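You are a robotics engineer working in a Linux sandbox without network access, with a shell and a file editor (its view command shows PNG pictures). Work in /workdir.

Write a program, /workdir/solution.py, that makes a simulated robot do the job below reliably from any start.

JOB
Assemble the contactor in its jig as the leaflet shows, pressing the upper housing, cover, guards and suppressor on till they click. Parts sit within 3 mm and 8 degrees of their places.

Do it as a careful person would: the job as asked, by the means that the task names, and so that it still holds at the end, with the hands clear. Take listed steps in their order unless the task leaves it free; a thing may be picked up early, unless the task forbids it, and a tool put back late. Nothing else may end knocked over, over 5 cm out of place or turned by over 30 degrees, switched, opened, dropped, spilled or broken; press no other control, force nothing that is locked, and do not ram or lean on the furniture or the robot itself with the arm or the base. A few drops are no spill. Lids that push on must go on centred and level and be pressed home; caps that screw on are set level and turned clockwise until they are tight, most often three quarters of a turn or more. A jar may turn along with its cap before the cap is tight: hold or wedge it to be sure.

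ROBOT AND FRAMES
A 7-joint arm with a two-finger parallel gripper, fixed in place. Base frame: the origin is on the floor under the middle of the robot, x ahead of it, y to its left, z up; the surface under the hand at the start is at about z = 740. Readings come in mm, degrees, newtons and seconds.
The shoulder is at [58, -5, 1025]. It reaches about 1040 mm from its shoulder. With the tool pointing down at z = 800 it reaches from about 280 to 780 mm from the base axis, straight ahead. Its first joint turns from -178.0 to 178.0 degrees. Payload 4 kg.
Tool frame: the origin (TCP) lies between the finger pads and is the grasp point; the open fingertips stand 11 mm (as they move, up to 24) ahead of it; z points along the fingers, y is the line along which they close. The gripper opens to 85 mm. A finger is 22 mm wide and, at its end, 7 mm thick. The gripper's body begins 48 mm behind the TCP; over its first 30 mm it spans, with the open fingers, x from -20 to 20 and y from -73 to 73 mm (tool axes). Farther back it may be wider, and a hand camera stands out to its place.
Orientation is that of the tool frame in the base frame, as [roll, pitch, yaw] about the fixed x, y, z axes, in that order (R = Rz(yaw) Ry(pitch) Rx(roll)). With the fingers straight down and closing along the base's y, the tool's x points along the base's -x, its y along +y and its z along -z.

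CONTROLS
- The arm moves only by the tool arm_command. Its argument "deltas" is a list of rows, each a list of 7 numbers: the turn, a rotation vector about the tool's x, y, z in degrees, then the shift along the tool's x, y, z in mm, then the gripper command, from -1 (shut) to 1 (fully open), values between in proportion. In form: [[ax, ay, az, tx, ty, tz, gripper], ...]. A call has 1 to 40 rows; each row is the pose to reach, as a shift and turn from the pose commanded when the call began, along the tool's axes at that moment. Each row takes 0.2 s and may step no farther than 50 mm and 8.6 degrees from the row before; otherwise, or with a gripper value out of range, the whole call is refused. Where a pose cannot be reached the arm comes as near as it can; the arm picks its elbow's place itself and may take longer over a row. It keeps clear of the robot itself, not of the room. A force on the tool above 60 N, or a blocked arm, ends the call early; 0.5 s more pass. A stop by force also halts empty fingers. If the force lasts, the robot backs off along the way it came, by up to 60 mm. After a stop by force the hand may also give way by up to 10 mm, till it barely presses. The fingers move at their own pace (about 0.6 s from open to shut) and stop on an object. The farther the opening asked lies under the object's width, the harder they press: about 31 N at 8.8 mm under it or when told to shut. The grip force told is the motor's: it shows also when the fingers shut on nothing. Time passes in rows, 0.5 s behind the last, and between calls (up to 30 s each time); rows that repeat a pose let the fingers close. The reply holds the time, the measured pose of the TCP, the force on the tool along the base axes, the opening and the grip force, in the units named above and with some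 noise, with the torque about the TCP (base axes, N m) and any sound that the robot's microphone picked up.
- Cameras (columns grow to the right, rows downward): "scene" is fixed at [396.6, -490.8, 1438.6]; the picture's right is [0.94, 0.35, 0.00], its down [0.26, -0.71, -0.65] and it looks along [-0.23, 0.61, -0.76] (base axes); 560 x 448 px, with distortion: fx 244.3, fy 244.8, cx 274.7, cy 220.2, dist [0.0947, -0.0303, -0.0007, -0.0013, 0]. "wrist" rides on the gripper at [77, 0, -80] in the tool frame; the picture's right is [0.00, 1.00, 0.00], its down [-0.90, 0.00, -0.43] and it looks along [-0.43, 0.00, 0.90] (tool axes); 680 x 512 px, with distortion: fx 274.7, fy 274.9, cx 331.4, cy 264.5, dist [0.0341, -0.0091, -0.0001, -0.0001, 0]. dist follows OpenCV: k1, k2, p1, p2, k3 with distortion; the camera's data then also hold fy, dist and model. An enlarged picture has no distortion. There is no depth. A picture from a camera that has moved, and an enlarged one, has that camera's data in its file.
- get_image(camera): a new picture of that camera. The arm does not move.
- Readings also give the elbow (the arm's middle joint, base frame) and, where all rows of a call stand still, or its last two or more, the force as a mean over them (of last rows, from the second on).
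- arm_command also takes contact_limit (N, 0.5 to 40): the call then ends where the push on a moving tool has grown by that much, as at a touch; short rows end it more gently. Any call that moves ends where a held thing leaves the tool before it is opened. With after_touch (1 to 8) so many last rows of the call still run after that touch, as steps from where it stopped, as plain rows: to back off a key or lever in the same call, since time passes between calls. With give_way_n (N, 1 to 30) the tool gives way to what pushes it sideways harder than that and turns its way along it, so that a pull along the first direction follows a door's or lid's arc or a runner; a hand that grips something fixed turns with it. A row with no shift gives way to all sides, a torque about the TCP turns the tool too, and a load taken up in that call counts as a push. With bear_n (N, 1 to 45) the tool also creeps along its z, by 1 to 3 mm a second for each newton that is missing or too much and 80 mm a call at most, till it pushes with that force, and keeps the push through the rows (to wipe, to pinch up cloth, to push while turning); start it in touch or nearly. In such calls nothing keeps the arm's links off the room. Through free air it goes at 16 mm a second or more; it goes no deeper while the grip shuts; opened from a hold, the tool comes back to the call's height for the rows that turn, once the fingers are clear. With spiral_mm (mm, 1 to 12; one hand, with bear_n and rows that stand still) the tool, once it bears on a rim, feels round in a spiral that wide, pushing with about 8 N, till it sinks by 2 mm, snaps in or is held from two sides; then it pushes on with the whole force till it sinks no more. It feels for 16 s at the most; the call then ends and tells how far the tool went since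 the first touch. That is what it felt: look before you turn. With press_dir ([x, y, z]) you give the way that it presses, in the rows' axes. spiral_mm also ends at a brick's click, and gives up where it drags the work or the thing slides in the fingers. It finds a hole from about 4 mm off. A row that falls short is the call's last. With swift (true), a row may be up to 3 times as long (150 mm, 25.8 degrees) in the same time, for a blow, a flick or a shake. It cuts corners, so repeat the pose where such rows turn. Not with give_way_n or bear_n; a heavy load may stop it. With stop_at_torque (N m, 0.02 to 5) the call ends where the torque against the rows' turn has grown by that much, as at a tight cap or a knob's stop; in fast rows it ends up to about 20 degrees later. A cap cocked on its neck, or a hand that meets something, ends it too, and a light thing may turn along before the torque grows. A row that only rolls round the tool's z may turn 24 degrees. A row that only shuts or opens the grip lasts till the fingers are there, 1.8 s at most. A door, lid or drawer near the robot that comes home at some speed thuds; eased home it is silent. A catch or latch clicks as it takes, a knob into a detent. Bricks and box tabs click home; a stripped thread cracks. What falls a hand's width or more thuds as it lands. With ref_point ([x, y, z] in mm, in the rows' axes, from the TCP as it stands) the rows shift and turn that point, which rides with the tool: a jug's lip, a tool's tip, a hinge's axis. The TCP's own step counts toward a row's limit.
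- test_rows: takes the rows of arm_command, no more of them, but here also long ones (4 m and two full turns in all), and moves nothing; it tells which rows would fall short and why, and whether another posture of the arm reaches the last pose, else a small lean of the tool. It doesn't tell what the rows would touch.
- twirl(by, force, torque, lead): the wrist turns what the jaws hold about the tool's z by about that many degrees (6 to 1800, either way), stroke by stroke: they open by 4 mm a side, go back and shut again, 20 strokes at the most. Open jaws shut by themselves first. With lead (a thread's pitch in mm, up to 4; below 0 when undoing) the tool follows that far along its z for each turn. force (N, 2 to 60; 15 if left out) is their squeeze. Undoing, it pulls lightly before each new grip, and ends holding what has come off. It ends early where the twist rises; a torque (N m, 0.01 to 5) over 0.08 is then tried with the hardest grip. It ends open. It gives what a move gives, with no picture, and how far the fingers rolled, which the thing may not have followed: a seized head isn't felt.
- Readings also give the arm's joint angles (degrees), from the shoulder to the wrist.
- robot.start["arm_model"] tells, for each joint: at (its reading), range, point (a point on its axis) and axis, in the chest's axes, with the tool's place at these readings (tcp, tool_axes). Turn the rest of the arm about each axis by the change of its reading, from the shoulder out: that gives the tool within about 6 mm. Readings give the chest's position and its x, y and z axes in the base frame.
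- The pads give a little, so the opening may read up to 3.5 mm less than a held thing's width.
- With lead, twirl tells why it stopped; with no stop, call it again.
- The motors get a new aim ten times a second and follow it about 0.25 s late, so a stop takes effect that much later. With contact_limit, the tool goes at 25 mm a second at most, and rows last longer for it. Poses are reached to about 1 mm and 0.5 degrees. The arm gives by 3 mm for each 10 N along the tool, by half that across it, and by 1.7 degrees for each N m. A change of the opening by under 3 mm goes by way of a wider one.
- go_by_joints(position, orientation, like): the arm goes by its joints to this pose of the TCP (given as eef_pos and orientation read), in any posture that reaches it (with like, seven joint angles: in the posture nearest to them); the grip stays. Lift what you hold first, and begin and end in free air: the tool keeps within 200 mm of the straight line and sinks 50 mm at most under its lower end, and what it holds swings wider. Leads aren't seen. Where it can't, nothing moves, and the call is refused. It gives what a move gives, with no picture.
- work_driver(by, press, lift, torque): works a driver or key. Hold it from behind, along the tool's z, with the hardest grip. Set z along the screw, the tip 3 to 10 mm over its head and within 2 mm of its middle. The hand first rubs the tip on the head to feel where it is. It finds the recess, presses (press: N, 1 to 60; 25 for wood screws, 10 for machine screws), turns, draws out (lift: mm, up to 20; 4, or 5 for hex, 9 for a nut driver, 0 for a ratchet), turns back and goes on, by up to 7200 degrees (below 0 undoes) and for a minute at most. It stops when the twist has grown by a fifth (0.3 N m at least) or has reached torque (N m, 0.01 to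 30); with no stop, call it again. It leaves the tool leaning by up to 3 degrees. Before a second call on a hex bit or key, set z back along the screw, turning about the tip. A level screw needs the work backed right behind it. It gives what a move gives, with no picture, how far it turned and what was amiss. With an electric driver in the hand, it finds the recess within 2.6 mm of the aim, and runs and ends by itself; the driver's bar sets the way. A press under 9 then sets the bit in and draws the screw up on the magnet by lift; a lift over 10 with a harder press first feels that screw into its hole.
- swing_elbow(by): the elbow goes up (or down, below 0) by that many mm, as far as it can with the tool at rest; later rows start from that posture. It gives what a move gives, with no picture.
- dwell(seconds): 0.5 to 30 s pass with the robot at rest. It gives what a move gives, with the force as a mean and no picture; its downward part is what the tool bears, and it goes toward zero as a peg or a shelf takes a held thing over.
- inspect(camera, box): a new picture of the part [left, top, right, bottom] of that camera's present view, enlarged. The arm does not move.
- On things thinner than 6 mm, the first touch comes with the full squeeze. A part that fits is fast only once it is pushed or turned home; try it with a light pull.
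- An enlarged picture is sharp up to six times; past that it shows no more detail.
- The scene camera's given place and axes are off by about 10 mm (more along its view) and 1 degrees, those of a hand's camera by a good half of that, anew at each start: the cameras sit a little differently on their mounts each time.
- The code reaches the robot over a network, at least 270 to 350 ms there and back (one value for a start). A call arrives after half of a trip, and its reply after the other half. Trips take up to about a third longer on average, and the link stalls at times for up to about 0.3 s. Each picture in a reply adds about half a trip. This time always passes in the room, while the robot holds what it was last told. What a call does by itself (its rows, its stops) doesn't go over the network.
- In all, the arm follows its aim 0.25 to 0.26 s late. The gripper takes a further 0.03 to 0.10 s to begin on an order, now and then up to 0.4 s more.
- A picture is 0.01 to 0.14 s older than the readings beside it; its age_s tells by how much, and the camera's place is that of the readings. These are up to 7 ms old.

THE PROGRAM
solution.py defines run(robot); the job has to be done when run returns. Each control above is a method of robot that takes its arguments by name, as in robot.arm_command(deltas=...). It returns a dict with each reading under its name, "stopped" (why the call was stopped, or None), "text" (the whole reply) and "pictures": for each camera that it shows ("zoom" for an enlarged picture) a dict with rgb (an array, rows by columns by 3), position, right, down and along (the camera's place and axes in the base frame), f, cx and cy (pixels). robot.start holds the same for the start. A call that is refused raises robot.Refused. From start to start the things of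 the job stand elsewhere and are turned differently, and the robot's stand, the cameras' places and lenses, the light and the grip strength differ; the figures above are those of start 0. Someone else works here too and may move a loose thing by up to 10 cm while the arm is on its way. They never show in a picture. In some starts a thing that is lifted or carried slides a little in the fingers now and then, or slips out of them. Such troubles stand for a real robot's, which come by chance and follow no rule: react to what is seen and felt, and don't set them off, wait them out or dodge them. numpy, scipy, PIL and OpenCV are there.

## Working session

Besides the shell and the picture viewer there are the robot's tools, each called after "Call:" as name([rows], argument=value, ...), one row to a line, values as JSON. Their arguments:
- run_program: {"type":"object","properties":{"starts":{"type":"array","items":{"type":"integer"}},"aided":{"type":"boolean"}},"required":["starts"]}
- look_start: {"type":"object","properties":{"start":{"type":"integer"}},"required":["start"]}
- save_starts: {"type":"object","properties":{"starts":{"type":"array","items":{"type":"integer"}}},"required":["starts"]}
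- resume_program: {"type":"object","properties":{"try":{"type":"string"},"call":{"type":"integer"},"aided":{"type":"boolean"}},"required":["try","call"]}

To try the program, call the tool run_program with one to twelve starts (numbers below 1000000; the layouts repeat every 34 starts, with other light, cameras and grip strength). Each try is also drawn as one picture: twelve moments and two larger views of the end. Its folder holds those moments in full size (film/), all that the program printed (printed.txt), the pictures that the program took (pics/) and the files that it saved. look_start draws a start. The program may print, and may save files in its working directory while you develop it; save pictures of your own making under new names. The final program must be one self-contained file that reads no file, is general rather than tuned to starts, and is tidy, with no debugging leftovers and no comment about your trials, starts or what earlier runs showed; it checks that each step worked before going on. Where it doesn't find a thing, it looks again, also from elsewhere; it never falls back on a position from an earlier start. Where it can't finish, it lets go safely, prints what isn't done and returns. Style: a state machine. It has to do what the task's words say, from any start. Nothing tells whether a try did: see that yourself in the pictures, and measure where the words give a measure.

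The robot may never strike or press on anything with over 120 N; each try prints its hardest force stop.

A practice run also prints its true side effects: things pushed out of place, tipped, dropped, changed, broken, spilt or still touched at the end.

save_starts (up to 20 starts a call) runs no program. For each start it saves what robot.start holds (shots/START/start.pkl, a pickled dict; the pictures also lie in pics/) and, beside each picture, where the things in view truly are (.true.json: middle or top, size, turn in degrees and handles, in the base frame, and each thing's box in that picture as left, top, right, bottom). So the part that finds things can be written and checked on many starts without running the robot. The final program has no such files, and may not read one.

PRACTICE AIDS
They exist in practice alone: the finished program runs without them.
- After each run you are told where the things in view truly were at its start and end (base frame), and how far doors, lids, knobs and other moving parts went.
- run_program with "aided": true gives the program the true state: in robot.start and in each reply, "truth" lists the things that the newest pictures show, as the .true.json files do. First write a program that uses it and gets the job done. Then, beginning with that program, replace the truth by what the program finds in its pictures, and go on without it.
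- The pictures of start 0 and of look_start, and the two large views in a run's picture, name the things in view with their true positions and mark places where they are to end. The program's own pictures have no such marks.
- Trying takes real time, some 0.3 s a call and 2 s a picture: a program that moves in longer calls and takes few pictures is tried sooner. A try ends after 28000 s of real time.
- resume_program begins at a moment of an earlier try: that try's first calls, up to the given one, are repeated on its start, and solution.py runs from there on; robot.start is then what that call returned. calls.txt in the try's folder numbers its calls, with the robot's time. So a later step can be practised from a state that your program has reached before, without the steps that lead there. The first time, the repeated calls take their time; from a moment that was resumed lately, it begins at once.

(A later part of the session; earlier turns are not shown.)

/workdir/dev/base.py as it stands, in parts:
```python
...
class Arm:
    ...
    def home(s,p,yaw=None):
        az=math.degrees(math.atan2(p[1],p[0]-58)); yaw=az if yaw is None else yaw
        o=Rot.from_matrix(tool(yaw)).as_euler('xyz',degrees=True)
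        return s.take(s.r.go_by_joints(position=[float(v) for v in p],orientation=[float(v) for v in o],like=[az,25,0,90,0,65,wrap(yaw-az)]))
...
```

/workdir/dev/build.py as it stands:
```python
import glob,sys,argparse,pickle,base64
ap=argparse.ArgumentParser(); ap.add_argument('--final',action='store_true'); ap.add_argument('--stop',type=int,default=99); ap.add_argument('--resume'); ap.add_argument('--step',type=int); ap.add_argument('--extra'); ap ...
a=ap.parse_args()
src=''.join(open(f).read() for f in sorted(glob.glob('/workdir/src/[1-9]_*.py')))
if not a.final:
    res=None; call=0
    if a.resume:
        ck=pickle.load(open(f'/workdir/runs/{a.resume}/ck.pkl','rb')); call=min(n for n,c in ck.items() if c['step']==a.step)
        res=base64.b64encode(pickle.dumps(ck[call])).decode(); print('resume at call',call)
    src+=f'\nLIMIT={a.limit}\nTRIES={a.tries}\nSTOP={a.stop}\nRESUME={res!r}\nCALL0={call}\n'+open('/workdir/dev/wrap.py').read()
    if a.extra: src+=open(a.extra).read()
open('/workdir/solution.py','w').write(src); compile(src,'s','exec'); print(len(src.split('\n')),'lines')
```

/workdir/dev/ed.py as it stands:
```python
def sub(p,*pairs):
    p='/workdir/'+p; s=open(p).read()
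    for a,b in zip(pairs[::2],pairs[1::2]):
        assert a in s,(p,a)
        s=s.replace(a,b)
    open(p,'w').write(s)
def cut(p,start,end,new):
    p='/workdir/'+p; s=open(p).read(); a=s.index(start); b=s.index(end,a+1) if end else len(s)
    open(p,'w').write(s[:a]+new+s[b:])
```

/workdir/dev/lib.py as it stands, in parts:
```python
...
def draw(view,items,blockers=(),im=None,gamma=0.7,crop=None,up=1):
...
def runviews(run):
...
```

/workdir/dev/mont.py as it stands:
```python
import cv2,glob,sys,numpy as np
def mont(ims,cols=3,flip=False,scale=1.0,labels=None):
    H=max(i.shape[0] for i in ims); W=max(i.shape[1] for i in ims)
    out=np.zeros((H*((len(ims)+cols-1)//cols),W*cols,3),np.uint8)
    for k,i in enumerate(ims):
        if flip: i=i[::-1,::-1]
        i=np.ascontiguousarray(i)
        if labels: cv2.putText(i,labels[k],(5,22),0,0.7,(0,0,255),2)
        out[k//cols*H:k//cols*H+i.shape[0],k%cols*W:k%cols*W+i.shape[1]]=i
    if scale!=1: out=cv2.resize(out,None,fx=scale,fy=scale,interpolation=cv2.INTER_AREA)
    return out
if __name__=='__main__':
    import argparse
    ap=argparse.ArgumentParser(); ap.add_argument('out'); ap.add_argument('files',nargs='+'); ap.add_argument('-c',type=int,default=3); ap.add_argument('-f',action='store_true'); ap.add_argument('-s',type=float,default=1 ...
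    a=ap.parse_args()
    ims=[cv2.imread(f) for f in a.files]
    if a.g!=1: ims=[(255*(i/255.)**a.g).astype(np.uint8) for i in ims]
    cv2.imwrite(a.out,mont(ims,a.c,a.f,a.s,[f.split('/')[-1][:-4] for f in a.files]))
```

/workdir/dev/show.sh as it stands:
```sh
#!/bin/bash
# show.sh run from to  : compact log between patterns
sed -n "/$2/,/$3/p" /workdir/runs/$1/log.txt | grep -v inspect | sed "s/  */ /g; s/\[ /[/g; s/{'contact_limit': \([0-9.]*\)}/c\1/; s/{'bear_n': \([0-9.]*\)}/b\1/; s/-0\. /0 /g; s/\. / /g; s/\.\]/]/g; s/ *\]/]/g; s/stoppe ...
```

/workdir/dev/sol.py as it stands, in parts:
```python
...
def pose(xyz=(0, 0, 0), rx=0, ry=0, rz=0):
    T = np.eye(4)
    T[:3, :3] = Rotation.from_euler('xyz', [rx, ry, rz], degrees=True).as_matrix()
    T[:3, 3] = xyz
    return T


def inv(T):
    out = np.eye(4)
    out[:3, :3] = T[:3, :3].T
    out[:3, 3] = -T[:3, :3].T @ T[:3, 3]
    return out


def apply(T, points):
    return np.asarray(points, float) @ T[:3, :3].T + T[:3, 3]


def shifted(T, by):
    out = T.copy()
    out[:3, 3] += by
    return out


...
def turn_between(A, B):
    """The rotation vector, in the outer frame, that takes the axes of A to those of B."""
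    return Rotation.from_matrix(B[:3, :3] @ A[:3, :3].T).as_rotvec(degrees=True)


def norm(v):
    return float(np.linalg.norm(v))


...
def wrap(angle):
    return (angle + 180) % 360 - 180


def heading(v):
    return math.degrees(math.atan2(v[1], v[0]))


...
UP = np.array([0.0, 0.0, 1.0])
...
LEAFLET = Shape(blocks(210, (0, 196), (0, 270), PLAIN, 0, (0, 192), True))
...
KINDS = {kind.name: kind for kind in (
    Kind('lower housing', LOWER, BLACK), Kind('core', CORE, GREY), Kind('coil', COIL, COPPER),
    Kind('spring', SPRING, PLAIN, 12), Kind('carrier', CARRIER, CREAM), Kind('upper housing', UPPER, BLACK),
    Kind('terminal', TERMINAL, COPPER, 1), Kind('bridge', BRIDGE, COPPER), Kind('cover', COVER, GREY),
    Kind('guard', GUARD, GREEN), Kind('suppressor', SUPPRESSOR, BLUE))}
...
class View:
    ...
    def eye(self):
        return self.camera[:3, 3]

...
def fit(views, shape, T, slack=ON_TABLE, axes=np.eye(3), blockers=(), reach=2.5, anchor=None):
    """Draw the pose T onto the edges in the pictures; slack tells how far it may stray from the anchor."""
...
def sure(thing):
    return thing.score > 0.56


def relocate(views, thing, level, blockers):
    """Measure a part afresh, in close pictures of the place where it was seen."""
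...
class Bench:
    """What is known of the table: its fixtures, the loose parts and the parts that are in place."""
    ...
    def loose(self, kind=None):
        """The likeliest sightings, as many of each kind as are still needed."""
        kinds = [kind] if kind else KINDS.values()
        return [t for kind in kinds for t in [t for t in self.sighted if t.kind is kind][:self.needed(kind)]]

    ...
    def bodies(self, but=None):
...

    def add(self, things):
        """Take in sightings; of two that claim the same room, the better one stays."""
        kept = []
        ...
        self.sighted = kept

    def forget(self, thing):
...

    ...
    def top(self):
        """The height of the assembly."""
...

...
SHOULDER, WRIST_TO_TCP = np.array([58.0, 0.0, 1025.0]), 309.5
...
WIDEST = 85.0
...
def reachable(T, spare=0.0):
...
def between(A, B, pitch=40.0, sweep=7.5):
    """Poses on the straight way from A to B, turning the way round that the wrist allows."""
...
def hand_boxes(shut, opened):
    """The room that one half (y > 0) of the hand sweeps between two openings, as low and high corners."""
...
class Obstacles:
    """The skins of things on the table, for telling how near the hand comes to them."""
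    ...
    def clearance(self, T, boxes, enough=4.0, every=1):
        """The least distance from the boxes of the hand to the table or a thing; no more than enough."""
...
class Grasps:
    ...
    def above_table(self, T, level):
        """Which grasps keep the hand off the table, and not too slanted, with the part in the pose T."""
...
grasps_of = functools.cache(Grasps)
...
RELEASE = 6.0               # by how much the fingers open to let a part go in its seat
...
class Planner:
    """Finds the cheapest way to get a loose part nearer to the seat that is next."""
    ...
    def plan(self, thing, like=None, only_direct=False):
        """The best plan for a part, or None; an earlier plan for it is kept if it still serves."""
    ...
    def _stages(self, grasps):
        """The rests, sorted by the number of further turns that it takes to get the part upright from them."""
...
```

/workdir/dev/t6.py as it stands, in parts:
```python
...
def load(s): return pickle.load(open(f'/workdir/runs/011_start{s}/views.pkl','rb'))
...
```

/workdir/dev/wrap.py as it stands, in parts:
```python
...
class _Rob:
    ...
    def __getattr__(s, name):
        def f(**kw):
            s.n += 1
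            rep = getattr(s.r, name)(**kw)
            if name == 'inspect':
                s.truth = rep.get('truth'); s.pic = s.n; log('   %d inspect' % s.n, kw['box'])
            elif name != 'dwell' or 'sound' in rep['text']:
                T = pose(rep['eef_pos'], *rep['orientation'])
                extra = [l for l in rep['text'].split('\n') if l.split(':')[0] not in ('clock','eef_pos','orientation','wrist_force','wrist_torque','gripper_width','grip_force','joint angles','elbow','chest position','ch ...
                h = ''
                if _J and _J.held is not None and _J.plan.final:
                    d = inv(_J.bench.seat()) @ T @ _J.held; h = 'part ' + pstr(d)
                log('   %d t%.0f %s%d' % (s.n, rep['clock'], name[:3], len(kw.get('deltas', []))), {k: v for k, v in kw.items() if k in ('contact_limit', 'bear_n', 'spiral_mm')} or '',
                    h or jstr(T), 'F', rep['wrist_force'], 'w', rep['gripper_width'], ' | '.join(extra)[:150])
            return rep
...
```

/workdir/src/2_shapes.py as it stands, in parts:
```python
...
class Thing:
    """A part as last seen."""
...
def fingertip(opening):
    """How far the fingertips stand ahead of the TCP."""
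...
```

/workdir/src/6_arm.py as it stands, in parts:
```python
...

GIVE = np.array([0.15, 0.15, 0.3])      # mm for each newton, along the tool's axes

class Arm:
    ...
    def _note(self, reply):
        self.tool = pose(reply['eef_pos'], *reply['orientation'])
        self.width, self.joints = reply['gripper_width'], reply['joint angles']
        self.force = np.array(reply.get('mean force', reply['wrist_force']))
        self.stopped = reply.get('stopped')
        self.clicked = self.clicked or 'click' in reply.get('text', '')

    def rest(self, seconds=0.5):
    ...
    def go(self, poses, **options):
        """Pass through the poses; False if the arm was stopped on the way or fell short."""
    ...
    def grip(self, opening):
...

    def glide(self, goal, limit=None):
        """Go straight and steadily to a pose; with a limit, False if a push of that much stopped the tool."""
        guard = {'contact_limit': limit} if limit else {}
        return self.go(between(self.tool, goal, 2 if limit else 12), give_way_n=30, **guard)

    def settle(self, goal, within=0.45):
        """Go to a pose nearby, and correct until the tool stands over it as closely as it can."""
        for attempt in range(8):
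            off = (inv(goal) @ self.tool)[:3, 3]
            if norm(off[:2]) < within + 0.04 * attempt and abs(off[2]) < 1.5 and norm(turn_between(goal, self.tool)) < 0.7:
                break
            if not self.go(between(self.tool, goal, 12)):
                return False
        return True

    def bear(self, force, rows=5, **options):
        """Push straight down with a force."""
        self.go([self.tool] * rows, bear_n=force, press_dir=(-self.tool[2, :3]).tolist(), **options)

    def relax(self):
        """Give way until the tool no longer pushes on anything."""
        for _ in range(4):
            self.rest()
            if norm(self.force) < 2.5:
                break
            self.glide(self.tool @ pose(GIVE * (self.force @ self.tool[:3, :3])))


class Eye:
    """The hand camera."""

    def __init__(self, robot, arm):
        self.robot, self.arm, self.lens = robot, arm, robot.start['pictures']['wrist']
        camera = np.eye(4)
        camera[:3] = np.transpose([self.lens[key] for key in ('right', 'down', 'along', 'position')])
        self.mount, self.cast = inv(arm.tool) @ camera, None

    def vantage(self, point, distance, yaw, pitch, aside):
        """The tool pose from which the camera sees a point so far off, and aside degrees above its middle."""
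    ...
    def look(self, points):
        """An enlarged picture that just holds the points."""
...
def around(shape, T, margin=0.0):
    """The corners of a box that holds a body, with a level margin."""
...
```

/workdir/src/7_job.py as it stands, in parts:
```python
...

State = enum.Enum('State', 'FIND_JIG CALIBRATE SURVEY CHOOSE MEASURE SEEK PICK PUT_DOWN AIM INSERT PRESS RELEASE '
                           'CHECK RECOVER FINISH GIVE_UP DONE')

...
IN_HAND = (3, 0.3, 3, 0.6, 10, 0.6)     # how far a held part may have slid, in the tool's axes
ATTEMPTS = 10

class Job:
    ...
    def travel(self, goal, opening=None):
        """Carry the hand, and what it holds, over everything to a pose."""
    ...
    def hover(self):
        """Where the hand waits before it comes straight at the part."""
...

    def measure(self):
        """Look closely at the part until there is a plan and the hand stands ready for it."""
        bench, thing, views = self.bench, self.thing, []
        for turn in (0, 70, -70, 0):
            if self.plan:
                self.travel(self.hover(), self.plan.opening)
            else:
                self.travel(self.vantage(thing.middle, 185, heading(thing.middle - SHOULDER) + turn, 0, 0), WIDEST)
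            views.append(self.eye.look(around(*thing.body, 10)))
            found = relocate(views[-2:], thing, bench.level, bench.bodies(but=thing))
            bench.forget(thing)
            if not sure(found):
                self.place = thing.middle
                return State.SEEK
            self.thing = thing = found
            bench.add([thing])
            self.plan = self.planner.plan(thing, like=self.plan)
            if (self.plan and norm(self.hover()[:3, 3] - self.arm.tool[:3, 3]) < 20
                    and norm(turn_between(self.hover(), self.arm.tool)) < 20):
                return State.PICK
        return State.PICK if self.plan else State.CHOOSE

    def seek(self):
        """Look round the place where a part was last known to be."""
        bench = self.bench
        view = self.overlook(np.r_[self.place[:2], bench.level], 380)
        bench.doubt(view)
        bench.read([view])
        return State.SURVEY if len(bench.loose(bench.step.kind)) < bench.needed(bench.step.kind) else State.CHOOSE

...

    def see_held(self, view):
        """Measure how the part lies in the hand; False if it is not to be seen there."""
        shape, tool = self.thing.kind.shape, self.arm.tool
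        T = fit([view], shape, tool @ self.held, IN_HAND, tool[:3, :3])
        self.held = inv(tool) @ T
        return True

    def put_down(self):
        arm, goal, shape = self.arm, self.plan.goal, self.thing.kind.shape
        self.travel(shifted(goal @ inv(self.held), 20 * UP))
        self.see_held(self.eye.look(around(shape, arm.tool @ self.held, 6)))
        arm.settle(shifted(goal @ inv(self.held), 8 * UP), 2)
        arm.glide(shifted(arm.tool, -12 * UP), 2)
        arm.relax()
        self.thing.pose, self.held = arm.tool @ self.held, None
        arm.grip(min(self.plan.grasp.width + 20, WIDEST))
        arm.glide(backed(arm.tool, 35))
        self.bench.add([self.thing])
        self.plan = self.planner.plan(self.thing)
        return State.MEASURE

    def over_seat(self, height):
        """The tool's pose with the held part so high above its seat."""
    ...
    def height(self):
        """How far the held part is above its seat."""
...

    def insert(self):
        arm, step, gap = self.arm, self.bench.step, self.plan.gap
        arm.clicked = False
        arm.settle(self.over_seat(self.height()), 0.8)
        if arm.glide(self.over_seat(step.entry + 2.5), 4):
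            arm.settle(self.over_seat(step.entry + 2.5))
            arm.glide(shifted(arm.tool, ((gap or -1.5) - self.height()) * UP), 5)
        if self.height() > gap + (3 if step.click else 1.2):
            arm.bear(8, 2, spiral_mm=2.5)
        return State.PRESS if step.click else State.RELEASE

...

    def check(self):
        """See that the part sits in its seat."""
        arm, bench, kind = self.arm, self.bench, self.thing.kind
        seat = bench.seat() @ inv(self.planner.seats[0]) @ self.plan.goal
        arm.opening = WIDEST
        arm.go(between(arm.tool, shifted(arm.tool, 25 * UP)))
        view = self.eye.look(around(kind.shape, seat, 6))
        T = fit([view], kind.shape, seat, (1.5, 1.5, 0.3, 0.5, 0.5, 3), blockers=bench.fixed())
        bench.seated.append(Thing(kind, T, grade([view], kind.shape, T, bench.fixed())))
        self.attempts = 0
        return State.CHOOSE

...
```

```bash
cd /workdir && python - <<'E'
import sys; sys.path.insert(0,'dev')
from ed import *
sub('src/6_arm.py',"self.clicked = self.clicked or 'click' in reply.get('text', '')","heard = ' '.join(line for line in reply.get('text', '').splitlines() if line.startswith('heard'))\n        self.clicked = self.clicked or 'snap' in heard or 'click' in heard")
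cut('src/6_arm.py','    def glide(','class Eye','''    def glide(self, goal, limit=None):
        """Go straight and steadily to a pose; with a limit, False if a push of that much stopped the tool."""
        guard = {'contact_limit': limit} if limit else {}
        return self.go(between(self.tool, goal, 2 if limit else 12) + [goal] * 2, give_way_n=30, **guard)

    def settle(self, goal, within=0.4):
        """Go to a pose nearby, and correct until the tool stands over it as closely as it can."""
        for attempt in range(7):
            off = (inv(goal) @ self.tool)[:3, 3]
            if norm(off[:2]) < within + 0.05 * attempt and abs(off[2]) < 1.5 and norm(turn_between(goal, self.tool)) < 0.7:
                break
            if not self.glide(shifted(goal, goal[:3, :2] @ off[:2] * (0.3 if norm(off[:2]) < 1.5 else 0))):
                return False
        return True

    def bear(self, force, rows=5, **options):
        """Push straight down with a force."""
        self.go([self.tool] * rows, bear_n=force, press_dir=(-self.tool[2, :3]).tolist(), **options)

    def relax(self):
        """Ease off until the tool only just rests on what it touches."""
        for _ in range(3):
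            if self.force[2] > 5:
                self.bear(2, 8)
            elif norm(self.force[:2]) > 4:
                self.glide(shifted(self.tool, np.r_[SIDEWAYS_GIVE * self.force[:2], 0]))


''')
sub('src/6_arm.py',"GIVE = np.array([0.15, 0.15, 0.3])      # mm for each newton, along the tool's axes","SIDEWAYS_GIVE = 0.15        # mm for each newton")
cut('src/7_job.py','    def measure(self):','    def seek(','''    def measure(self):
        """Look closely at the part until there is a plan and the hand stands ready for it."""
        bench, thing, views = self.bench, self.thing, []
        from_above = thing.kind.shape.see_through       # seen aslant, the turns of a spring are easily mixed up
        for turn in (0, 70, -70, 0):
            if self.plan and not from_above:
                self.travel(self.hover(), self.plan.opening)
            else:
                self.travel(self.vantage(thing.middle, 185, heading(thing.middle - SHOULDER) + turn, 0,
                                         25 * from_above), WIDEST)
            views.append(self.eye.look(around(*thing.body, 10)))
            found = relocate(views[-2:], thing, bench.level, bench.bodies(but=thing))
            bench.forget(thing)
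            if not sure(found):
                self.place = thing.middle
                return State.SEEK
            self.thing = thing = found
            bench.add([thing])
            self.plan = self.planner.plan(thing, like=self.plan)
            if self.plan and (from_above or norm(self.hover()[:3, 3] - self.arm.tool[:3, 3]) < 20
                              and norm(turn_between(self.hover(), self.arm.tool)) < 20):
                return State.PICK
        return State.PICK if self.plan else State.CHOOSE

''')
cut('src/7_job.py','    def see_held(','    def put_down(','''    def see_held(self, view):
        """Measure how the part lies in the hand; False if it is not to be seen there."""
        shape, tool = self.thing.kind.shape, self.arm.tool
        expected = tool @ self.held
        T = fit([view], shape, expected, IN_HAND, tool[:3, :3])
        if norm(apply(T, shape.middle) - apply(expected, shape.middle)) < 1.5:
            T = fit([view], shape, T, UNMOVED, tool[:3, :3], reach=1.5, anchor=expected)
        self.held = inv(tool) @ T
        return True

''')
sub('src/7_job.py',"ATTEMPTS = 10","UNMOVED = (0.6, 0.3, 0.05, 0.6, 3, 0.6)\nATTEMPTS = 10")
cut('src/7_job.py','    def insert(self):','    def check(','''    def home(self):
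        return self.height() < self.plan.gap + 1.6

    def insert(self):
        """Lower the part into its seat, and feel for the seat if it stops on a rim."""
        arm, step = self.arm, self.bench.step
        arm.clicked = False
        arm.settle(self.over_seat(self.height()), 0.8)
        if arm.glide(self.over_seat(step.entry + 2.5), 4):
            arm.settle(self.over_seat(step.entry + 2))
            arm.glide(shifted(arm.tool, ((self.plan.gap or -1.5) - self.height()) * UP), 5)
        if not self.home() and not self.plan.gap:
            arm.bear(10, 8)
        if not self.home() and not (step.click and self.height() < 3.5):
            arm.bear(8, 2, spiral_mm=2.5)
        if step.click and self.height() < 3.5:
            return State.PRESS
        return State.RELEASE if self.home() else State.WITHDRAW

    def withdraw(self):
        """Lift a part that did not go in, to aim again."""
        self.attempts += 1
        self.arm.relax()
        self.arm.glide(shifted(self.arm.tool, (self.bench.step.entry + 6 - self.height()) * UP))
        return State.AIM

    def press(self):
        for force in (10, 20, 32, 45):
            if not self.arm.clicked:
                self.arm.bear(force)
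        return State.RELEASE

    def release(self):
        """Let go, and draw the fingers out without taking anything along."""
        arm = self.arm
        arm.relax()
        self.thing.pose, self.held = arm.tool @ self.held, None
        tip = apply(arm.tool, (0, 0, fingertip(arm.width)))[2]
        clear = shifted(arm.tool, (max(self.bench.top(), around(*self.thing.body)[:, 2].max()) + 12 - tip) * UP)
        arm.grip(self.plan.grasp.width + RELEASE)
        arm.rest()
        arm.glide(clear, 2.5)
        return State.CHECK

''')
sub('src/7_job.py',"AIM INSERT PRESS RELEASE '\n                           'CHECK","AIM INSERT WITHDRAW PRESS '\n                           'RELEASE CHECK")
sub('dev/wrap.py',"elif name != 'dwell' or 'sound' in rep['text']:","elif name != 'dwell' or 'heard' in rep['text']:","'F', rep['wrist_force'],","'F', rep.get('mean force', rep['wrist_force']),")
E
python dev/build.py --resume 016_start0 --step 5 --stop 19
```

```text
resume at call 201
1717 lines
```

Call:
resume_program(try="016_start0", call=201, aided=true)

```text
start 0: the program ran to its end; ended at 940 s after 232 calls; force stops 0; side effects: none; picture: runs/021_start0/film.png
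truly, at the start (base frame, mm): lower housing middle [681.0, 383.0, 763.0], turned -169.0 degrees; magnet core middle [575.0, 402.0, 755.0], turned 48.0 degrees; copper coil middle [459.0, 169.0, 751.0], turned 175.0 degrees; return spring middle [442.0, 103.0, 747.0], turned 30.0 degrees; contact carrier middle [534.0, 324.0, 757.0], turned -13.0 degrees; brass terminal middle [349.0, 69.0, 748.0], turned 99.0 degrees; brass terminal middle [429.0, -124.0, 748.0], turned 33.0 degrees; brass terminal middle [599.0, -40.0, 748.0], turned 5.0 degrees; brass terminal middle [644.0, -17.0, 748.0], turned 52.0 degrees; brass terminal middle [697.0, 110.0, 748.0], turned 106.0 degrees; brass terminal middle [553.0, -175.0, 748.0], turned 49.0 degrees; contact bridge middle [502.0, 196.0, 751.0], turned 82.0 degrees; contact bridge middle [352.0, 161.0, 751.0], turned 45.0 degrees; contact bridge middle [666.0, 134.0, 744.0], turned 102.0 degrees; upper housing middle [447.0, 288.0, 758.0], turned 86.0 degrees; arc cover middle [659.0, 279.0, 755.0], turned -132.0 degrees
truly, at the end (base frame, mm): lower housing middle [595.0, 173.0, 773.0], turned -90.0 degrees; magnet core middle [595.0, 173.0, 769.0], turned 90.0 degrees; copper coil middle [594.0, 173.0, 775.0], turned -89.0 degrees; contact carrier middle [595.0, 173.0, 805.0], turned -90.0 degrees; brass terminal middle [595.0, 200.0, 819.0], turned 90.0 degrees; brass terminal middle [595.0, 147.0, 819.0], turned -90.0 degrees; brass terminal middle [610.0, 200.0, 819.0], turned 90.0 degrees; brass terminal middle [610.0, 146.0, 819.0], turned -90.0 degrees; brass terminal middle [580.0, 201.0, 819.0], turned 90.0 degrees; brass terminal middle [580.0, 146.0, 819.0], turned -90.0 degrees; contact bridge middle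 [595.0, 173.0, 825.0], turned 91.0 degrees; contact bridge middle [610.0, 173.0, 825.0], turned 91.0 degrees; contact bridge middle [666.0, 134.0, 744.0], turned 102.0 degrees; upper housing middle [595.0, 173.0, 804.0], turned 90.0 degrees; arc cover middle [659.0, 279.0, 755.0], turned -132.0 degrees; finger guard middle [729.0, -161.0, 749.0], turned -18.0 degrees
dev: 14 seated, 433 calls, 1142s
```

```bash
cd /workdir && dev/show.sh 021_start0 'step 5' 'CHOOSE step 8' 170; echo ...; grep -E "^seated|^held|^host" runs/021_start0/log.txt | sed 's/  */ /g' | cut -c1-170 | tail -18
```

```text
== CHOOSE step 5 upper housing (322s)
== MEASURE step 5 upper housing (322s)
 202 t427 arm13 [-114.87 -142.8 77.72] r[-180 0.2 179.9] F [-0.5, 0.0, -0.1] w 68.3 
relocated upper housing 0.69 [446.68 288.14 740.13] r[0 0.1 85.8] moved [-2.62 0.28 -0.13] truth-est [0.31 -0.18 -0.13] yaw 0.2 tilt 0
== PICK step 5 upper housing (328s)
plan close y w54 ahead [0 0 -1] cam [1 0 -0] tip [0 0 18.2] open 68 final True gap 0.0 cost 2.5
 205 t430 arm1 [-115.49 -148.5 76.92] r[-179.9 0.1 175.5] F [-0.6, 0.0, 0.0] w 68.3 
 206 t434 arm13 c4 [-115.59 -147.9 54.22] r[-179.8 0.1 175.6] F [-0.19, 0.15, -0.16] w 68.3 
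 207 t437 arm11 c4 [-114.79 -148 38.62] r[179.7 -0.2 176.1] F [-0.15, -0.24, 0.08] w 68.3 
 208 t439 arm1 [-114.79 -148 38.92] r[179.7 -0.2 176.1] F [-0.06, -0.12, 0.27] w 54.1 
 209 t440 arm5 part [116.94 146.84 -19.37] r[-0.3 0.4 -4.3] F [0.24, -0.14, -0.18] w 54.1 
== AIM step 5 upper housing (338s)
 210 t443 arm9 part [0.42 -0.38 48.75] r[0.1 0.2 -0.2] F [-0.6, 0.5, 0.1] w 54.1 
held True slid [0.13 0.04 0.01] [0.26 0.36 0.34] grade 0.79 (was 0.75) truth-est [-0.1 0.48 -1.12] yaw 0.0 tilt 0
host moved [-0.14 -0.06 0.01] r[0 0 -0.1] seat [0.5 0.07 43.9] r[0 -0.3 -179.7]
== INSERT step 5 upper housing (345s)
 213 t447 arm3 part [0.99 -0.28 48.83] r[-0.2 0.1 0] F [0.0, 0.22, -0.1] w 54.1 
 214 t449 arm3 c4 part [-0.56 0.1 47.24] r[0.2 0.3 0] F [-0.19, 0.26, -0.5] w 54.1 
 215 t450 arm3 part [1.05 -0.51 47.14] r[-0.1 -0.3 0] F [0.16, -0.16, -0.62] w 54.1 
 216 t452 arm3 part [-0.46 0 47.04] r[0.2 0.3 0] F [0.05, -0.15, -0.34] w 54.1 
 217 t453 arm3 part [0.85 0.4 47.24] r[-0.1 -0.3 0] F [0.13, 0.25, -0.52] w 54.1 
 218 t455 arm3 part [-0.36 0.1 46.64] r[0.2 0.3 0] F [-0.02, 0.14, -0.42] w 54.1 
 219 t461 arm27 c5 part [0.38 -0.15 2.53] r[0.1 0.2 0] F [1.3, -0.1, -1.7] w 54.1 heard: snap | TOUCH
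 220 t463 arm8 b10 part [0.58 -0.46 2.43] r[0.1 0.2 -0.2] F [-3.56, -1.67, 8.8] w 54.1 
== PRESS step 5 upper housing (371s)
== RELEASE step 5 upper housing (371s)
 221 t466 arm8 b2 part [0.58 -0.36 2.43] r[0.1 0.2 -0.1] F [-1.55, -0.44, 2.72] w 54.1 
 222 t467 arm1 [0.45 0.44 85.22] r[179.8 -0.1 -179.4] F [-0.2, -0.04, 0.32] w 60.2 
 224 t473 arm17 c2.5 [0.45 0.54 114.02] r[179.8 -0.1 -179.4] F [-0.16, 0.14, 0.16] w 60.2 
== CHECK step 5 upper housing (379s)
 225 t474 arm1 [1.15 0.74 138.92] r[179.8 -0.1 -179.4] F [0.3, -0.1, 0.3] w 85.4 
seated upper housing 0.68 off [0.29 -0.27 0.31] r[0.2 -0.1 -0.1] in jig [0.21 0.34 44.21] r[0.2 -0.4 -179.8] truth-est [-0.35 1.07 1.51] yaw -0.3 tilt 0
== CHOOSE step 6 terminal (383s)
== MEASURE step 6 terminal (384s)
 228 t481 arm13 [213.78 12.26 86.62] r[180 0.1 95.6] F [-0.8, 0.2, 0.0] w 25.4 
relocated terminal 0.76 [599.09 -39.74 740.23] r[0 0 5.2] moved [-0.28 0.01 -0.06] truth-est [-0.09 -0.26 -0.73] yaw -0.2 tilt 0
== PICK step 6 terminal (390s)
plan close y w11 ahead [0 0 -1] cam [1 0 -0] tip [8.78 0 9] open 25 final True gap 0.0 cost 3.1
 231 t485 arm1 [211.48 14.16 83.12] r[179.9 0.1 95.3] F [0.4, 0.9, 0.0] w 25.4 
 232 t490 arm22 c4 [211.88 11.66 43.22] r[180 -0.3 94.8] F [-0.27, 0.06, -0.36] w 25.4 
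 233 t491 arm3 [211.88 11.86 44.12] r[179.9 0.1 95.3] F [0.01, 0.29, 0.28] w 25.4 
 234 t494 arm8 c4 [212.98 12.76 33.32] r[-179.6 0.2 94.8] F [0.07, 0.0, 0.22] w 25.4 
 235 t495 arm1 [212.98 12.86 33.52] r[-179.6 0.2 94.8] F [0.03, 0.08, 0.0] w 11.5 
 236 t497 arm5 part [-240.22 12.55 -41.89] r[0 -0.1 -85.4] F [-0.03, -0.13, 0.21] w 11.5 
== AIM step 6 terminal (399s)
 237 t501 arm16 part [-0.35 0.37 21.89] r[-0.3 0.3 0.1] F [-0.3, 1.1, 0.4] w 11.5 
held True slid [-0.21 0.17 0] [-0.03 0.83 -0.25] grade 0.80 (was 0.71) truth-est [-0.31 0.1 -0.49] yaw 0.4 tilt 1
host moved [-0.39 0.14 0.02] r[0 0 -0.1] seat [-26.3 15.2 68.35] r[0.2 -0.4 -179.9]
== INSERT step 6 terminal (406s)
 240 t505 arm3 part [0.51 0.49 22.46] r[-0.1 0 0.3] F [-0.08, -0.11, -0.19] w 11.5 
 241 t508 arm9 c4 part [-0.58 0.09 8.67] r[0 0 -0.2] F [0.0, -0.12, -0.35] w 11.5 
 242 t509 arm3 part [0.21 0.29 7.76] r[0 0 -0.2] F [-0.31, -0.06, -0.06] w 10.8 
 243 t511 arm7 c5 part [0.57 -0.23 2.06] r[0 0 -0.2] F [-1.24, -0.15, 4.54] w 10.8 TOUCH
 244 t514 arm8 b10 part [0.81 -0.69 1.78] r[-0.1 0.1 -0.2] F [-2.74, -1.1, 8.77] w 10.8 
 245 t531 arm2 {'bear_n': 8, 'spiral_mm': 2.5} part [1.69 -1.02 1.29] r[-0.4 -0.4 -1.1] F [-1.02, 0.59, 7.87] w 10.8 the tool went since the first touch: [0.2, 0.6, -0.1]
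== RELEASE step 6 terminal (457s)
 246 t534 arm8 b2 part [0.1 -0.63 1.6] r[0 -0.4 -0.2] F [0.04, 2.52, 2.68] w 10.8 
 247 t535 arm1 [-34.22 15.22 102.02] r[-180 0.8 179.8] F [0.01, 0.49, 0.59] w 16.6 
 249 t540 arm13 c2.5 [-35.41 15.92 123.42] r[-179.8 0.3 179.7] F [-0.22, -0.08, -0.18] w 16.6 
== CHECK step 6 terminal (469s)
 250 t541 arm1 [-33.61 16.82 148.82] r[-179.9 0.3 179.8] F [0.9, 0.1, 0.3] w 85.3 
seated terminal 0.72 off [-0.9 -0.41 0.07] r[0 0 -0.2] in jig [-25.39 15.61 68.42] r[0.2 -0.4 179.9] truth-est [0.46 0.38 1.8] yaw -0.0 tilt 0
== CHOOSE step 7 terminal (474s)
== MEASURE step 7 terminal (476s)
 253 t549 arm12 [93.18 -251.37 83.02] r[-179.7 0 98.1] F [0.3, -0.6, 0.7] w 28.3 
relocated terminal 0.79 [349.17 68.65 740.2] r[0 0 98.7] moved [0.04 0.59 -0.08] truth-est [-0.18 0.36 -0.7] yaw 0.3 tilt 0
== PICK step 7 terminal (482s)
plan close x w14 ahead [0 0 -1] cam [0 -1 -0] tip [8 3.75 11.01] open 28 final True gap 0.0 cost 3.8
 256 t552 arm1 [96.48 -251.18 83.92] r[179.8 0 98.2] F [0.4, -0.1, 0.0] w 28.3 
 257 t558 arm23 c4 [96.68 -250.98 44.02] r[179.8 0 98.7] F [0.17, 0.61, -0.06] w 28.3 
 258 t560 arm7 c4 [96.88 -251.38 34.82] r[-179.7 0.1 98.7] F [0.01, 0.16, -0.16] w 28.3 
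 259 t562 arm1 [96.88 -251.28 34.92] r[-179.7 0.1 98.7] F [0.01, 0.06, 0.11] w 14.0 
 260 t563 arm5 part [-129.46 245.78 -43.19] r[-0.1 0.1 8.6] F [-0.15, -0.01, 0.01] w 14.0 
== AIM step 7 terminal (491s)
 261 t566 arm10 part [0.01 2.21 26.48] r[0.1 0.2 0.2] F [-0.4, 0.3, -0.5] w 14.0 
held True slid [-0.16 0.07 0] [-0.21 1.89 0.43] grade 0.76 (was 0.70) truth-est [0.31 0.05 -0.77] yaw 0.0 tilt 0
host moved [0.25 0.41 0] r[0 0 -0.1] seat [-26.52 -0.21 68.4] r[0.2 -0.4 -180]
== INSERT step 7 terminal (498s)
 264 t570 arm3 part [0.11 0.18 26.78] r[0 -0.2 -0.2] F [0.04, -0.27, -0.31] w 14.0 
 265 t573 arm12 c4 part [0.19 -0.57 8.08] r[0 -0.2 -0.2] F [-0.02, -0.06, -0.27] w 14.0 
 266 t575 arm3 part [0.61 -0.11 7.95] r[-0.1 0.3 0.3] F [0.25, -0.22, -0.17] w 14.0 
 267 t576 arm3 part [-0.01 -0.27 7.89] r[0 -0.2 -0.2] F [0.06, -0.16, -0.15] w 14.0 
 268 t578 arm7 c5 part [-0.25 0.01 1.69] r[0 -0.2 -0.2] F [0.49, 0.36, 4.74] w 14.0 TOUCH
 269 t581 arm8 b10 part [0.35 -0.72 1.5] r[-0.2 -0.2 -0.2] F [-2.47, -0.74, 9.02] w 14.0 
== RELEASE step 7 terminal (523s)
 270 t584 arm8 b2 part [-0.15 -0.15 1.59] r[-0.1 -0.2 -0.2] F [0.17, 0.1, 2.81] w 14.0 
 271 t585 arm1 [-33.96 -3.48 105.12] r[-179.2 2.1 90.4] F [-0.03, 0.02, -0.05] w 20.0 
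 273 t590 arm12 c2.5 [-34.26 -2.98 122.92] r[-179.2 2.1 90.4] F [0.25, -0.02, 0.06] w 20.0 
== CHECK step 7 terminal (538s)
 274 t592 arm1 [-33.96 -4.28 148.12] r[-179.1 2 90.4] F [0.8, -0.2, 0.0] w 85.2 
seated terminal 0.71 off [-0.04 1.01 0.05] r[0 0.1 -1] in jig [-26.48 -1.22 68.45] r[0.2 -0.2 179] truth-est [0.3 0.31 1.77] yaw 0.8 tilt 0
== CHOOSE step 8 terminal (544s)
...
held True slid [-0.07 0.16 0. ] [-0.36 -0.99 0.51] grade 0.75 (was 0.69) truth-est [ 0.07 -0.41 -0.51] yaw 0.2 tilt 1
host moved [ 0.33 0.34 -0. ] r[0. 0. 0.2] seat [-26.85 -15.55 68.45] r[ 0.2 -0.4 -179.8]
seated terminal 0.75 off [0.13 0.05 0.03] r[-0. -0. 1.] in jig [-26.99 -15.6 68.47] r[ 0.2 -0.4 -178.8] truth-est [ 0.68 -0.14 1.74] yaw -0.3 tilt 0
held True slid [0.13 0.09 0. ] [ 0.01 0.78 -0.03] grade 0.70 (was 0.69) truth-est [ 0.12 -0.13 -0.66] yaw -0.4 tilt 0
host moved [0.45 0.54 0.01] r[-0. 0. 0.3] seat [ 27.59 -14.79 68.11] r[-0.2 0.4 0.5]
seated terminal 0.70 off [0.45 0.46 0.06] r[-0. -0.1 0.1] in jig [ 28.04 -14.33 68.16] r[-0.2 0.3 0.5] truth-est [0.28 0.87 2.06] yaw 0.3 tilt 0
held True slid [-0.42 0.1 -0. ] [0.03 0.65 0.03] grade 0.81 (was 0.69) truth-est [-0.08 -0.16 0.44] yaw -0.4 tilt 1
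host moved [-0.12 -0.5 0. ] r[-0. -0. -0.1] seat [27.35 -0.3 68.07] r[-0.2 0.4 0.4]
seated terminal 0.70 off [-0.85 -0.23 0.05] r[ 0. -0.1 -0.9] in jig [26.5 -0.53 68.12] r[-0.2 0.3 -0.6] truth-est [1.49 0.29 2.1 ] yaw 0.4 tilt 0
held True slid [0.04 0.1 0. ] [-0.01 -0.79 0.05] grade 0.86 (was 0.84) truth-est [-0.06 -0.3 0.25] yaw -0.6 tilt 0
host moved [-0.5 -0.16 -0. ] r[ 0. -0. 0.1] seat [26.76 14.54 68.02] r[-0.2 0.4 0.4]
seated terminal 0.74 off [ 0.08 -0.72 0.04] r[-0. -0.1 -0.8] in jig [26.85 13.81 68.07] r[-0.2 0.3 -0.4] truth-est [ 1.14 -0.39 2.15] yaw 0.2 tilt 0
held True slid [-0.25 0.09 -0. ] [0. 0.22 0.09] grade 0.63 (was 0.59) truth-est [-0.55 0.69 0.46] yaw -0.3 tilt 1
host moved [ 0.62 0.37 -0.01] r[-0. 0. -0.2] seat [ 0.42 14.3 73.06] r[ 0. -0.2 -179.6]
seated bridge 0.76 off [-0.15 -0.2 0.02] r[-0.1 0. 0.1] in jig [ 0.57 14.5 73.08] r[ -0. -0.2 -179.5] truth-est [-0.46 0.32 0.64] yaw 0.4 tilt 0
held True slid [-0.3 0.18 -0. ] [-0.12 -1.11 0.08] grade 0.76 (was 0.60) truth-est [-0.09 0.02 -0.43] yaw 0.6 tilt 1
host moved [0.16 0.45 0.01] r[-0. 0. -0.1] seat [ 0.36 -1.16 73.08] r[ 0. -0.2 -179.7]
seated bridge 0.71 off [ 0.52 -0.4 0.02] r[-0.1 0. 0.1] in jig [-0.16 -0.76 73.1 ] r[ -0. -0.2 -179.6] truth-est [ 0.81 -0.38 0.62] yaw 0.5 tilt 0
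```

```bash
cd /workdir && ls runs/021_start0/film runs/021_start0/*.jpg | head -70 | tr '\n' ' '; dev/show.sh 021_start0 'CHOOSE step 12' 'XXXX' 170 | grep -v "^== [CAIR]"
```

```text
runs/021_start0/o0204_measure.jpg runs/021_start0/o0212_held.jpg runs/021_start0/o0230_measure.jpg runs/021_start0/o0239_held.jpg runs/021_start0/o0255_measure.jpg runs/021_start0/o0263_held.jpg runs/021_start0/o0279_measure.jpg runs/021_start0/o0287_held.jpg runs/021_start0/o0300_measure.jpg runs/021_start0/o0309_held.jpg runs/021_start0/o0323_measure.jpg runs/021_start0/o0331_held.jpg runs/021_start0/o0348_measure.jpg runs/021_start0/o0356_held.jpg runs/021_start0/o0369_measure.jpg runs/021_start0/o0377_held.jpg runs/021_start0/o0391_measure.jpg runs/021_start0/o0400_held.jpg runs/021_start0/o0412_measure.jpg runs/021_start0/o0415_measure.jpg runs/021_start0/o0418_measure.jpg runs/021_start0/o0421_measure.jpg runs/021_start0/o0424_measure.jpg runs/021_start0/o0427_measure.jpg runs/021_start0/o0430_measure.jpg runs/021_start0/o0433_measure.jpg  runs/021_start0/film: 00_0s.png 01_28s.png 02_67s.png 03_93s.png 04_176s.png 05_218s.png 06_307s.png 07_382s.png 08_535s.png 09_663s.png 10_878s.png 11_940s.png == MEASURE step 12 bridge (913s)
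 367 t814 arm8 [13.3 -242.99 87.02] r[-179.9 -0.1 135.7] F [1.9, 0.0, 0.6] w 21.5 
relocated bridge 0.75 [352.17 160.26 740.24] r[0 0 45.3] moved [-0.42 -0.2 -0.05] truth-est [-0.16 0.75 -0.24] yaw -0.3 tilt 0
== PICK step 12 bridge (921s)
plan close y w8 ahead [0 0 -1] cam [1 0 -0] tip [0 0 10.98] open 22 final True gap 0.0 cost 2.7
 370 t817 arm1 [12.5 -242.69 82.92] r[-179.8 0 135.1] F [-0.4, 0.5, -0.4] w 21.5 
 371 t822 arm19 c4 [12.5 -242.99 49.32] r[-179.8 0 135.1] F [-0.16, -0.2, 0.18] w 21.5 
 372 t825 arm10 c4 [12.4 -242.99 34.72] r[179.7 0.2 135.7] F [-0.01, 0.05, -0.08] w 21.5 
 373 t826 arm1 [12.4 -242.89 34.82] r[179.7 0.2 135.6] F [-0.2, -0.21, 0.11] w 7.8 
 374 t828 arm5 part [-9.03 257.42 -47.81] r[-0.5 0.1 -44.9] F [0.24, -0.21, 0.01] w 7.8 
 375 t831 arm10 part [0.52 -2.13 23.9] r[0.1 -0.1 -0.2] F [0.1, -0.1, -0.3] w 7.8 
held True slid [-0.25 0.09 0] [0 0.22 0.09] grade 0.63 (was 0.59) truth-est [-0.55 0.69 0.46] yaw -0.3 tilt 1
host moved [0.62 0.37 -0.01] r[0 0 -0.2] seat [0.42 14.3 73.06] r[0 -0.2 -179.6]
 378 t835 arm3 part [0.21 -0.76 24.41] r[0.1 -0.3 -0.2] F [0.04, -0.37, -0.06] w 7.8 
 379 t837 arm9 c4 part [-0.31 0.11 10.51] r[-0.1 0 0.1] F [0.14, 0.19, -0.12] w 7.8 
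 380 t839 arm9 c5 part [0.04 -0.58 8.51] r[-0.4 -0.1 0] F [-0.2, 0.6, 1.1] w 7.8 TOUCH
 381 t842 arm8 b10 part [0 -2.11 0.01] r[-0.6 -0.1 0] F [-0.58, -0.26, 5.76] w 7.8 
 382 t844 arm8 b2 part [-0.09 -1.08 0.31] r[-0.4 -0.1 0] F [0.14, 0.26, 3.44] w 7.8 
 383 t846 arm1 [0.48 14.74 107.12] r[179.7 0.2 -179.5] F [0.05, 0.03, 1.1] w 13.9 
 385 t851 arm15 c2.5 [0.18 15.14 132.02] r[179.6 0.2 -179.5] F [-0.11, 0.15, 0.21] w 13.9 
 386 t852 arm1 [-2.22 13.95 157.22] r[179.8 0.3 -179.5] F [-0.3, -0.4, 0.4] w 85.0 
seated bridge 0.76 off [-0.15 -0.2 0.02] r[-0.1 0 0.1] in jig [0.57 14.5 73.08] r[0 -0.2 -179.5] truth-est [-0.46 0.32 0.64] yaw 0.4 tilt 0
== MEASURE step 13 bridge (994s)
 389 t864 arm16 [-20.17 -95.61 83.62] r[179.9 -0.2 82.1] F [-0.2, 0.3, 0.6] w 25.8 
relocated bridge 0.73 [501.27 195.56 740.23] r[0 0 82.1] moved [-0.24 0.23 -0.05] truth-est [0.73 0.44 -0.23] yaw -0.1 tilt 0
== PICK step 13 bridge (1010s)
plan close x w12 ahead [0 0 -1] cam [0 -1 -0] tip [0 2.5 12] open 26 final True gap 0.0 cost 3.3
 392 t867 arm1 [-21.67 -96.11 83.12] r[-179.6 0 81.7] F [0.2, -0.6, -0.2] w 25.8 
 393 t872 arm20 c4 [-23.57 -96.7 48.82] r[179.7 0.2 82.2] F [0.01, -0.02, 0.18] w 25.8 
 394 t874 arm3 [-23.47 -95.8 48.62] r[179.9 -0.1 81.9] F [0.05, -0.13, 0.09] w 25.8 
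 395 t876 arm9 c4 [-22.77 -96.21 36.22] r[179.9 -0.1 81.9] F [-0.17, 0.18, -0.04] w 25.8 
 396 t878 arm1 [-22.27 -95.91 36.42] r[-179.8 0 81.9] F [-0.03, -0.25, 0.23] w 12.3 
 397 t879 arm5 part [22.91 92.91 -47.87] r[0 0 -8.5] F [0.05, 0.0, 0.17] w 12.3 
 398 t881 arm5 part [4.37 0.46 33.86] r[0.3 0.1 0.1] F [1.3, 0.2, -1.0] w 12.3 
held True slid [-0.3 0.18 0] [-0.12 -1.11 0.08] grade 0.76 (was 0.60) truth-est [-0.09 0.02 -0.43] yaw 0.6 tilt 1
host moved [0.16 0.45 0.01] r[0 0 -0.1] seat [0.36 -1.16 73.08] r[0 -0.2 -179.7]
 401 t885 arm3 part [0.15 -0.17 34.62] r[0.1 -0.2 0.1] F [-0.2, -0.2, -0.23] w 12.3 
 402 t889 arm15 c4 part [0.16 0.14 10.02] r[0 0.3 0.1] F [0.04, -0.02, -0.23] w 12.3 
 403 t892 arm8 c5 part [0.49 -0.89 1.03] r[-0.2 0.2 0.1] F [-0.5, 0.14, 3.55] w 12.3 
 404 t893 arm1 [-0.26 -3.26 110.32] r[180 -1.2 90.5] F [-0.22, -0.08, 0.39] w 18.2 
 406 t898 arm13 c2.5 [-0.06 -3.26 131.82] r[-179.8 -1.7 90.5] F [-0.24, 0.06, 0.34] w 18.2 
 407 t900 arm1 [1.04 -3.76 157.62] r[-179.8 -1.8 90.5] F [-0.7, -0.5, -0.3] w 85.0 
seated bridge 0.71 off [0.52 -0.4 0.02] r[-0.1 0 0.1] in jig [-0.16 -0.76 73.1] r[0 -0.2 -179.6] truth-est [0.81 -0.38 0.62] yaw 0.5 tilt 0
== MEASURE step 14 bridge (1073s)
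 410 t904 arm4 [33.33 77.37 98.62] r[180 0.1 102.1] F [0.8, -0.1, -0.5] w 85.0 
relocated bridge 0.63 [656.79 132.21 744.28] r[-90 0 -77.4] moved [0.46 0.36 0] truth-est [-1.52 -0.62 -0.28] yaw -0.6 tilt 90
 413 t908 arm1 [35.63 77.56 96.32] r[180 0 102.5] F [-0.3, -0.1, -0.1] w 85.0 
relocated bridge 0.76 [655.16 131.8 744.25] r[-90 0 -77.5] moved [-1.62 -0.44 -0.02] truth-est [0.1 -0.18 -0.25] yaw -0.5 tilt 90
 416 t914 arm11 [51.93 80.33 94.32] r[179.7 5 32.1] F [-0.2, -0.6, -0.1] w 85.0 
relocated bridge 0.77 [654.96 131.73 744.24] r[-90 0 -77.3] moved [-0.22 -0.04 -0.01] truth-est [0.31 -0.14 -0.24] yaw -0.7 tilt 90
 419 t920 arm11 [34.22 75.87 97.82] r[-179.7 0 102.3] F [0.2, 0.6, -0.1] w 85.0 
relocated bridge 0.76 [654.72 131.4 744.21] r[-90 0 -77.2] moved [-0.24 -0.31 -0.03] truth-est [0.55 0.17 -0.21] yaw -0.8 tilt 90
== MEASURE step 14 bridge (1109s)
 422 t923 arm1 [35.32 76.46 96.62] r[-179.8 0 102.4] F [-0.2, -0.2, 0.0] w 85.0 
relocated bridge 0.76 [654.99 131.61 744.19] r[-90 0 -77.5] moved [0.28 0.16 -0.02] truth-est [0.27 0.01 -0.19] yaw -0.5 tilt 90
 425 t927 arm1 [36.22 74.76 97.62] r[179.7 -0.1 102.4] F [-0.6, 1.1, 0.1] w 85.0 
relocated bridge 0.75 [655.02 131.53 744.16] r[-90 0 -77.5] moved [0.03 -0.08 -0.03] truth-est [0.24 0.09 -0.17] yaw -0.5 tilt 90
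 428 t933 arm11 [51.23 78.63 96.92] r[180 5.2 31.9] F [0.0, 0.2, 0.6] w 85.0 
relocated bridge 0.77 [654.92 132.11 744.16] r[-90 0 -77.3] moved [-0.11 0.61 0] truth-est [0.35 -0.52 -0.16] yaw -0.7 tilt 90
 431 t938 arm11 [34.72 74.76 94.72] r[179.9 0 102.7] F [-0.2, -0.4, 0.3] w 85.0 
relocated bridge 0.76 [654.9 131.56 744.14] r[-90 0 -77.5] moved [-0.02 -0.58 -0.02] truth-est [0.36 0.06 -0.15] yaw -0.5 tilt 90
dev stop
```

View /workdir/runs/021_start0/film.png

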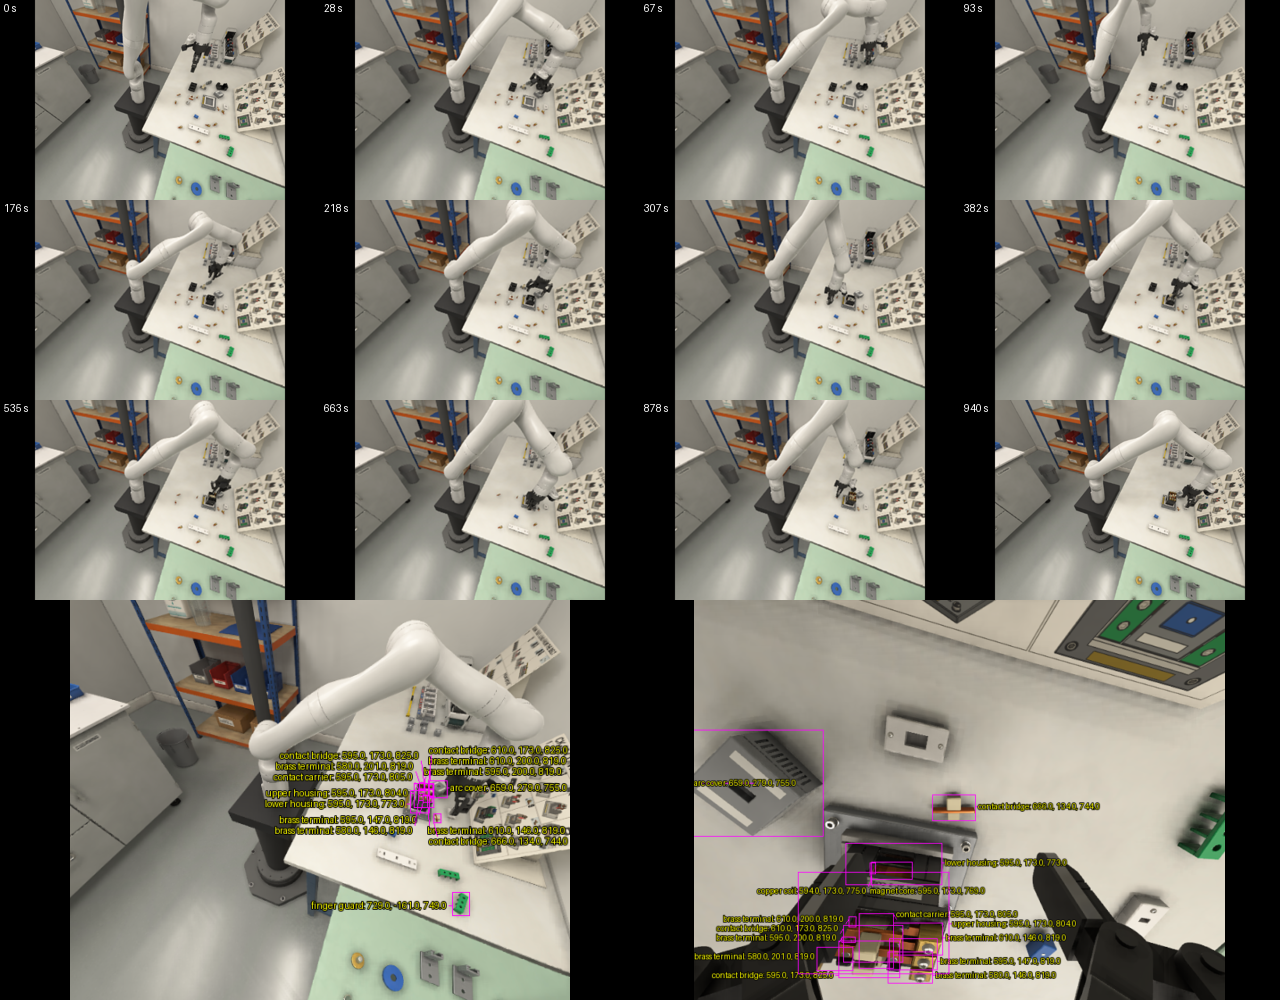

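```bash
cd /workdir && cat > dev/t18.py <<'E'
from lib import *
def bench_of(run,step=None,call=None):
    ck=pickle.load(open(f'/workdir/runs/{run}/ck.pkl','rb')); c=ck[call or max(n for n,c in ck.items() if step is None or c['step']==step)]
    b=Bench(c['jig']); b.fixtures[-1]=(LEAFLET,c['leaflet']); b.seated,b.sighted=([Thing(KINDS[n],T,sc) for n,T,sc in c[k]] for k in ('seated','sighted')); return b
if __name__=='__main__':
    V=runviews('021_start0'); b=bench_of('021_start0')
    v=V[227]; cv2.imwrite('/tmp/m.png',mont([draw(v,[]),draw(v,[b.seated[5].body,(*b.seated[0].body,(0,255,0))],[b.seated[5].body])],2,scale=1.2))
    P=Planner(b); t=b.loose(KINDS['bridge'])[0]; P.obstacles=Obstacles(b.bodies(but=t),b.level); G=grasps_of(t.kind,True)
    here=G.above_table(t.pose,b.level); print(len(here),here.sum(),P._stages(G),[r[2,:3] for r in t.kind.rests])
    for i in np.flatnonzero(here)[::6]:
        g=G.all[i]; T=t.pose@g.tool; print(i,'xyz'[np.abs(g.tool[:3,1]).argmax()],g.width,'%.1f'%g.cost,T[:3,2],reachable(T),'%.1f'%P.obstacles.clearance(T,hand_boxes(g.width,g.width+6)),end=' | ')
E
python dev/t18.py
```

```text
8640 95 [0, 1, 3, 4] [array([0., 0., 1.]), array([0.52, 0.  , 0.85]), array([-0., -1.,  0.]), array([ 0.7 ,  0.  , -0.72]), array([-0.,  0., -1.])]
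708 x 12.0 7.8 [-0.17 -0.04 -0.98] True 2.8 | 754 x 12.0 5.0 [ 0. -0. -1.] True 2.9 | 766 x 12.0 5.7 [ 0. -0. -1.] True 3.9 | 780 x 12.0 6.4 [ 0. -0. -1.] True 3.9 | 788 x 12.0 7.1 [ 0. -0. -1.] True 2.9 | 794 x 12.0 8.0 [ 0. -0. -1.] True 3.9 | 830 x 12.0 5.2 [ 0.17  0.04 -0.98] True 0.0 | 846 x 12.0 6.0 [ 0.17  0.04 -0.98] True 0.0 | 854 x 12.0 6.6 [ 0.17  0.04 -0.98] True 0.0 | 860 x 12.0 7.2 [ 0.17  0.04 -0.98] True 0.0 | 920 x 12.0 5.6 [ 0.33  0.07 -0.94] True 0.0 | 940 x 12.0 6.5 [ 0.33  0.07 -0.94] True 0.0 | 946 x 12.0 7.4 [ 0.33  0.07 -0.94] True 0.0 | 1006 x 12.0 6.5 [ 0.49  0.11 -0.87] True 0.0 | 1132 x 12.0 6.1 [ 0.75  0.17 -0.64] True 0.0 | 7231 z 22.0 5.1 [ 0. -0. -1.] True 0.0 | 
```

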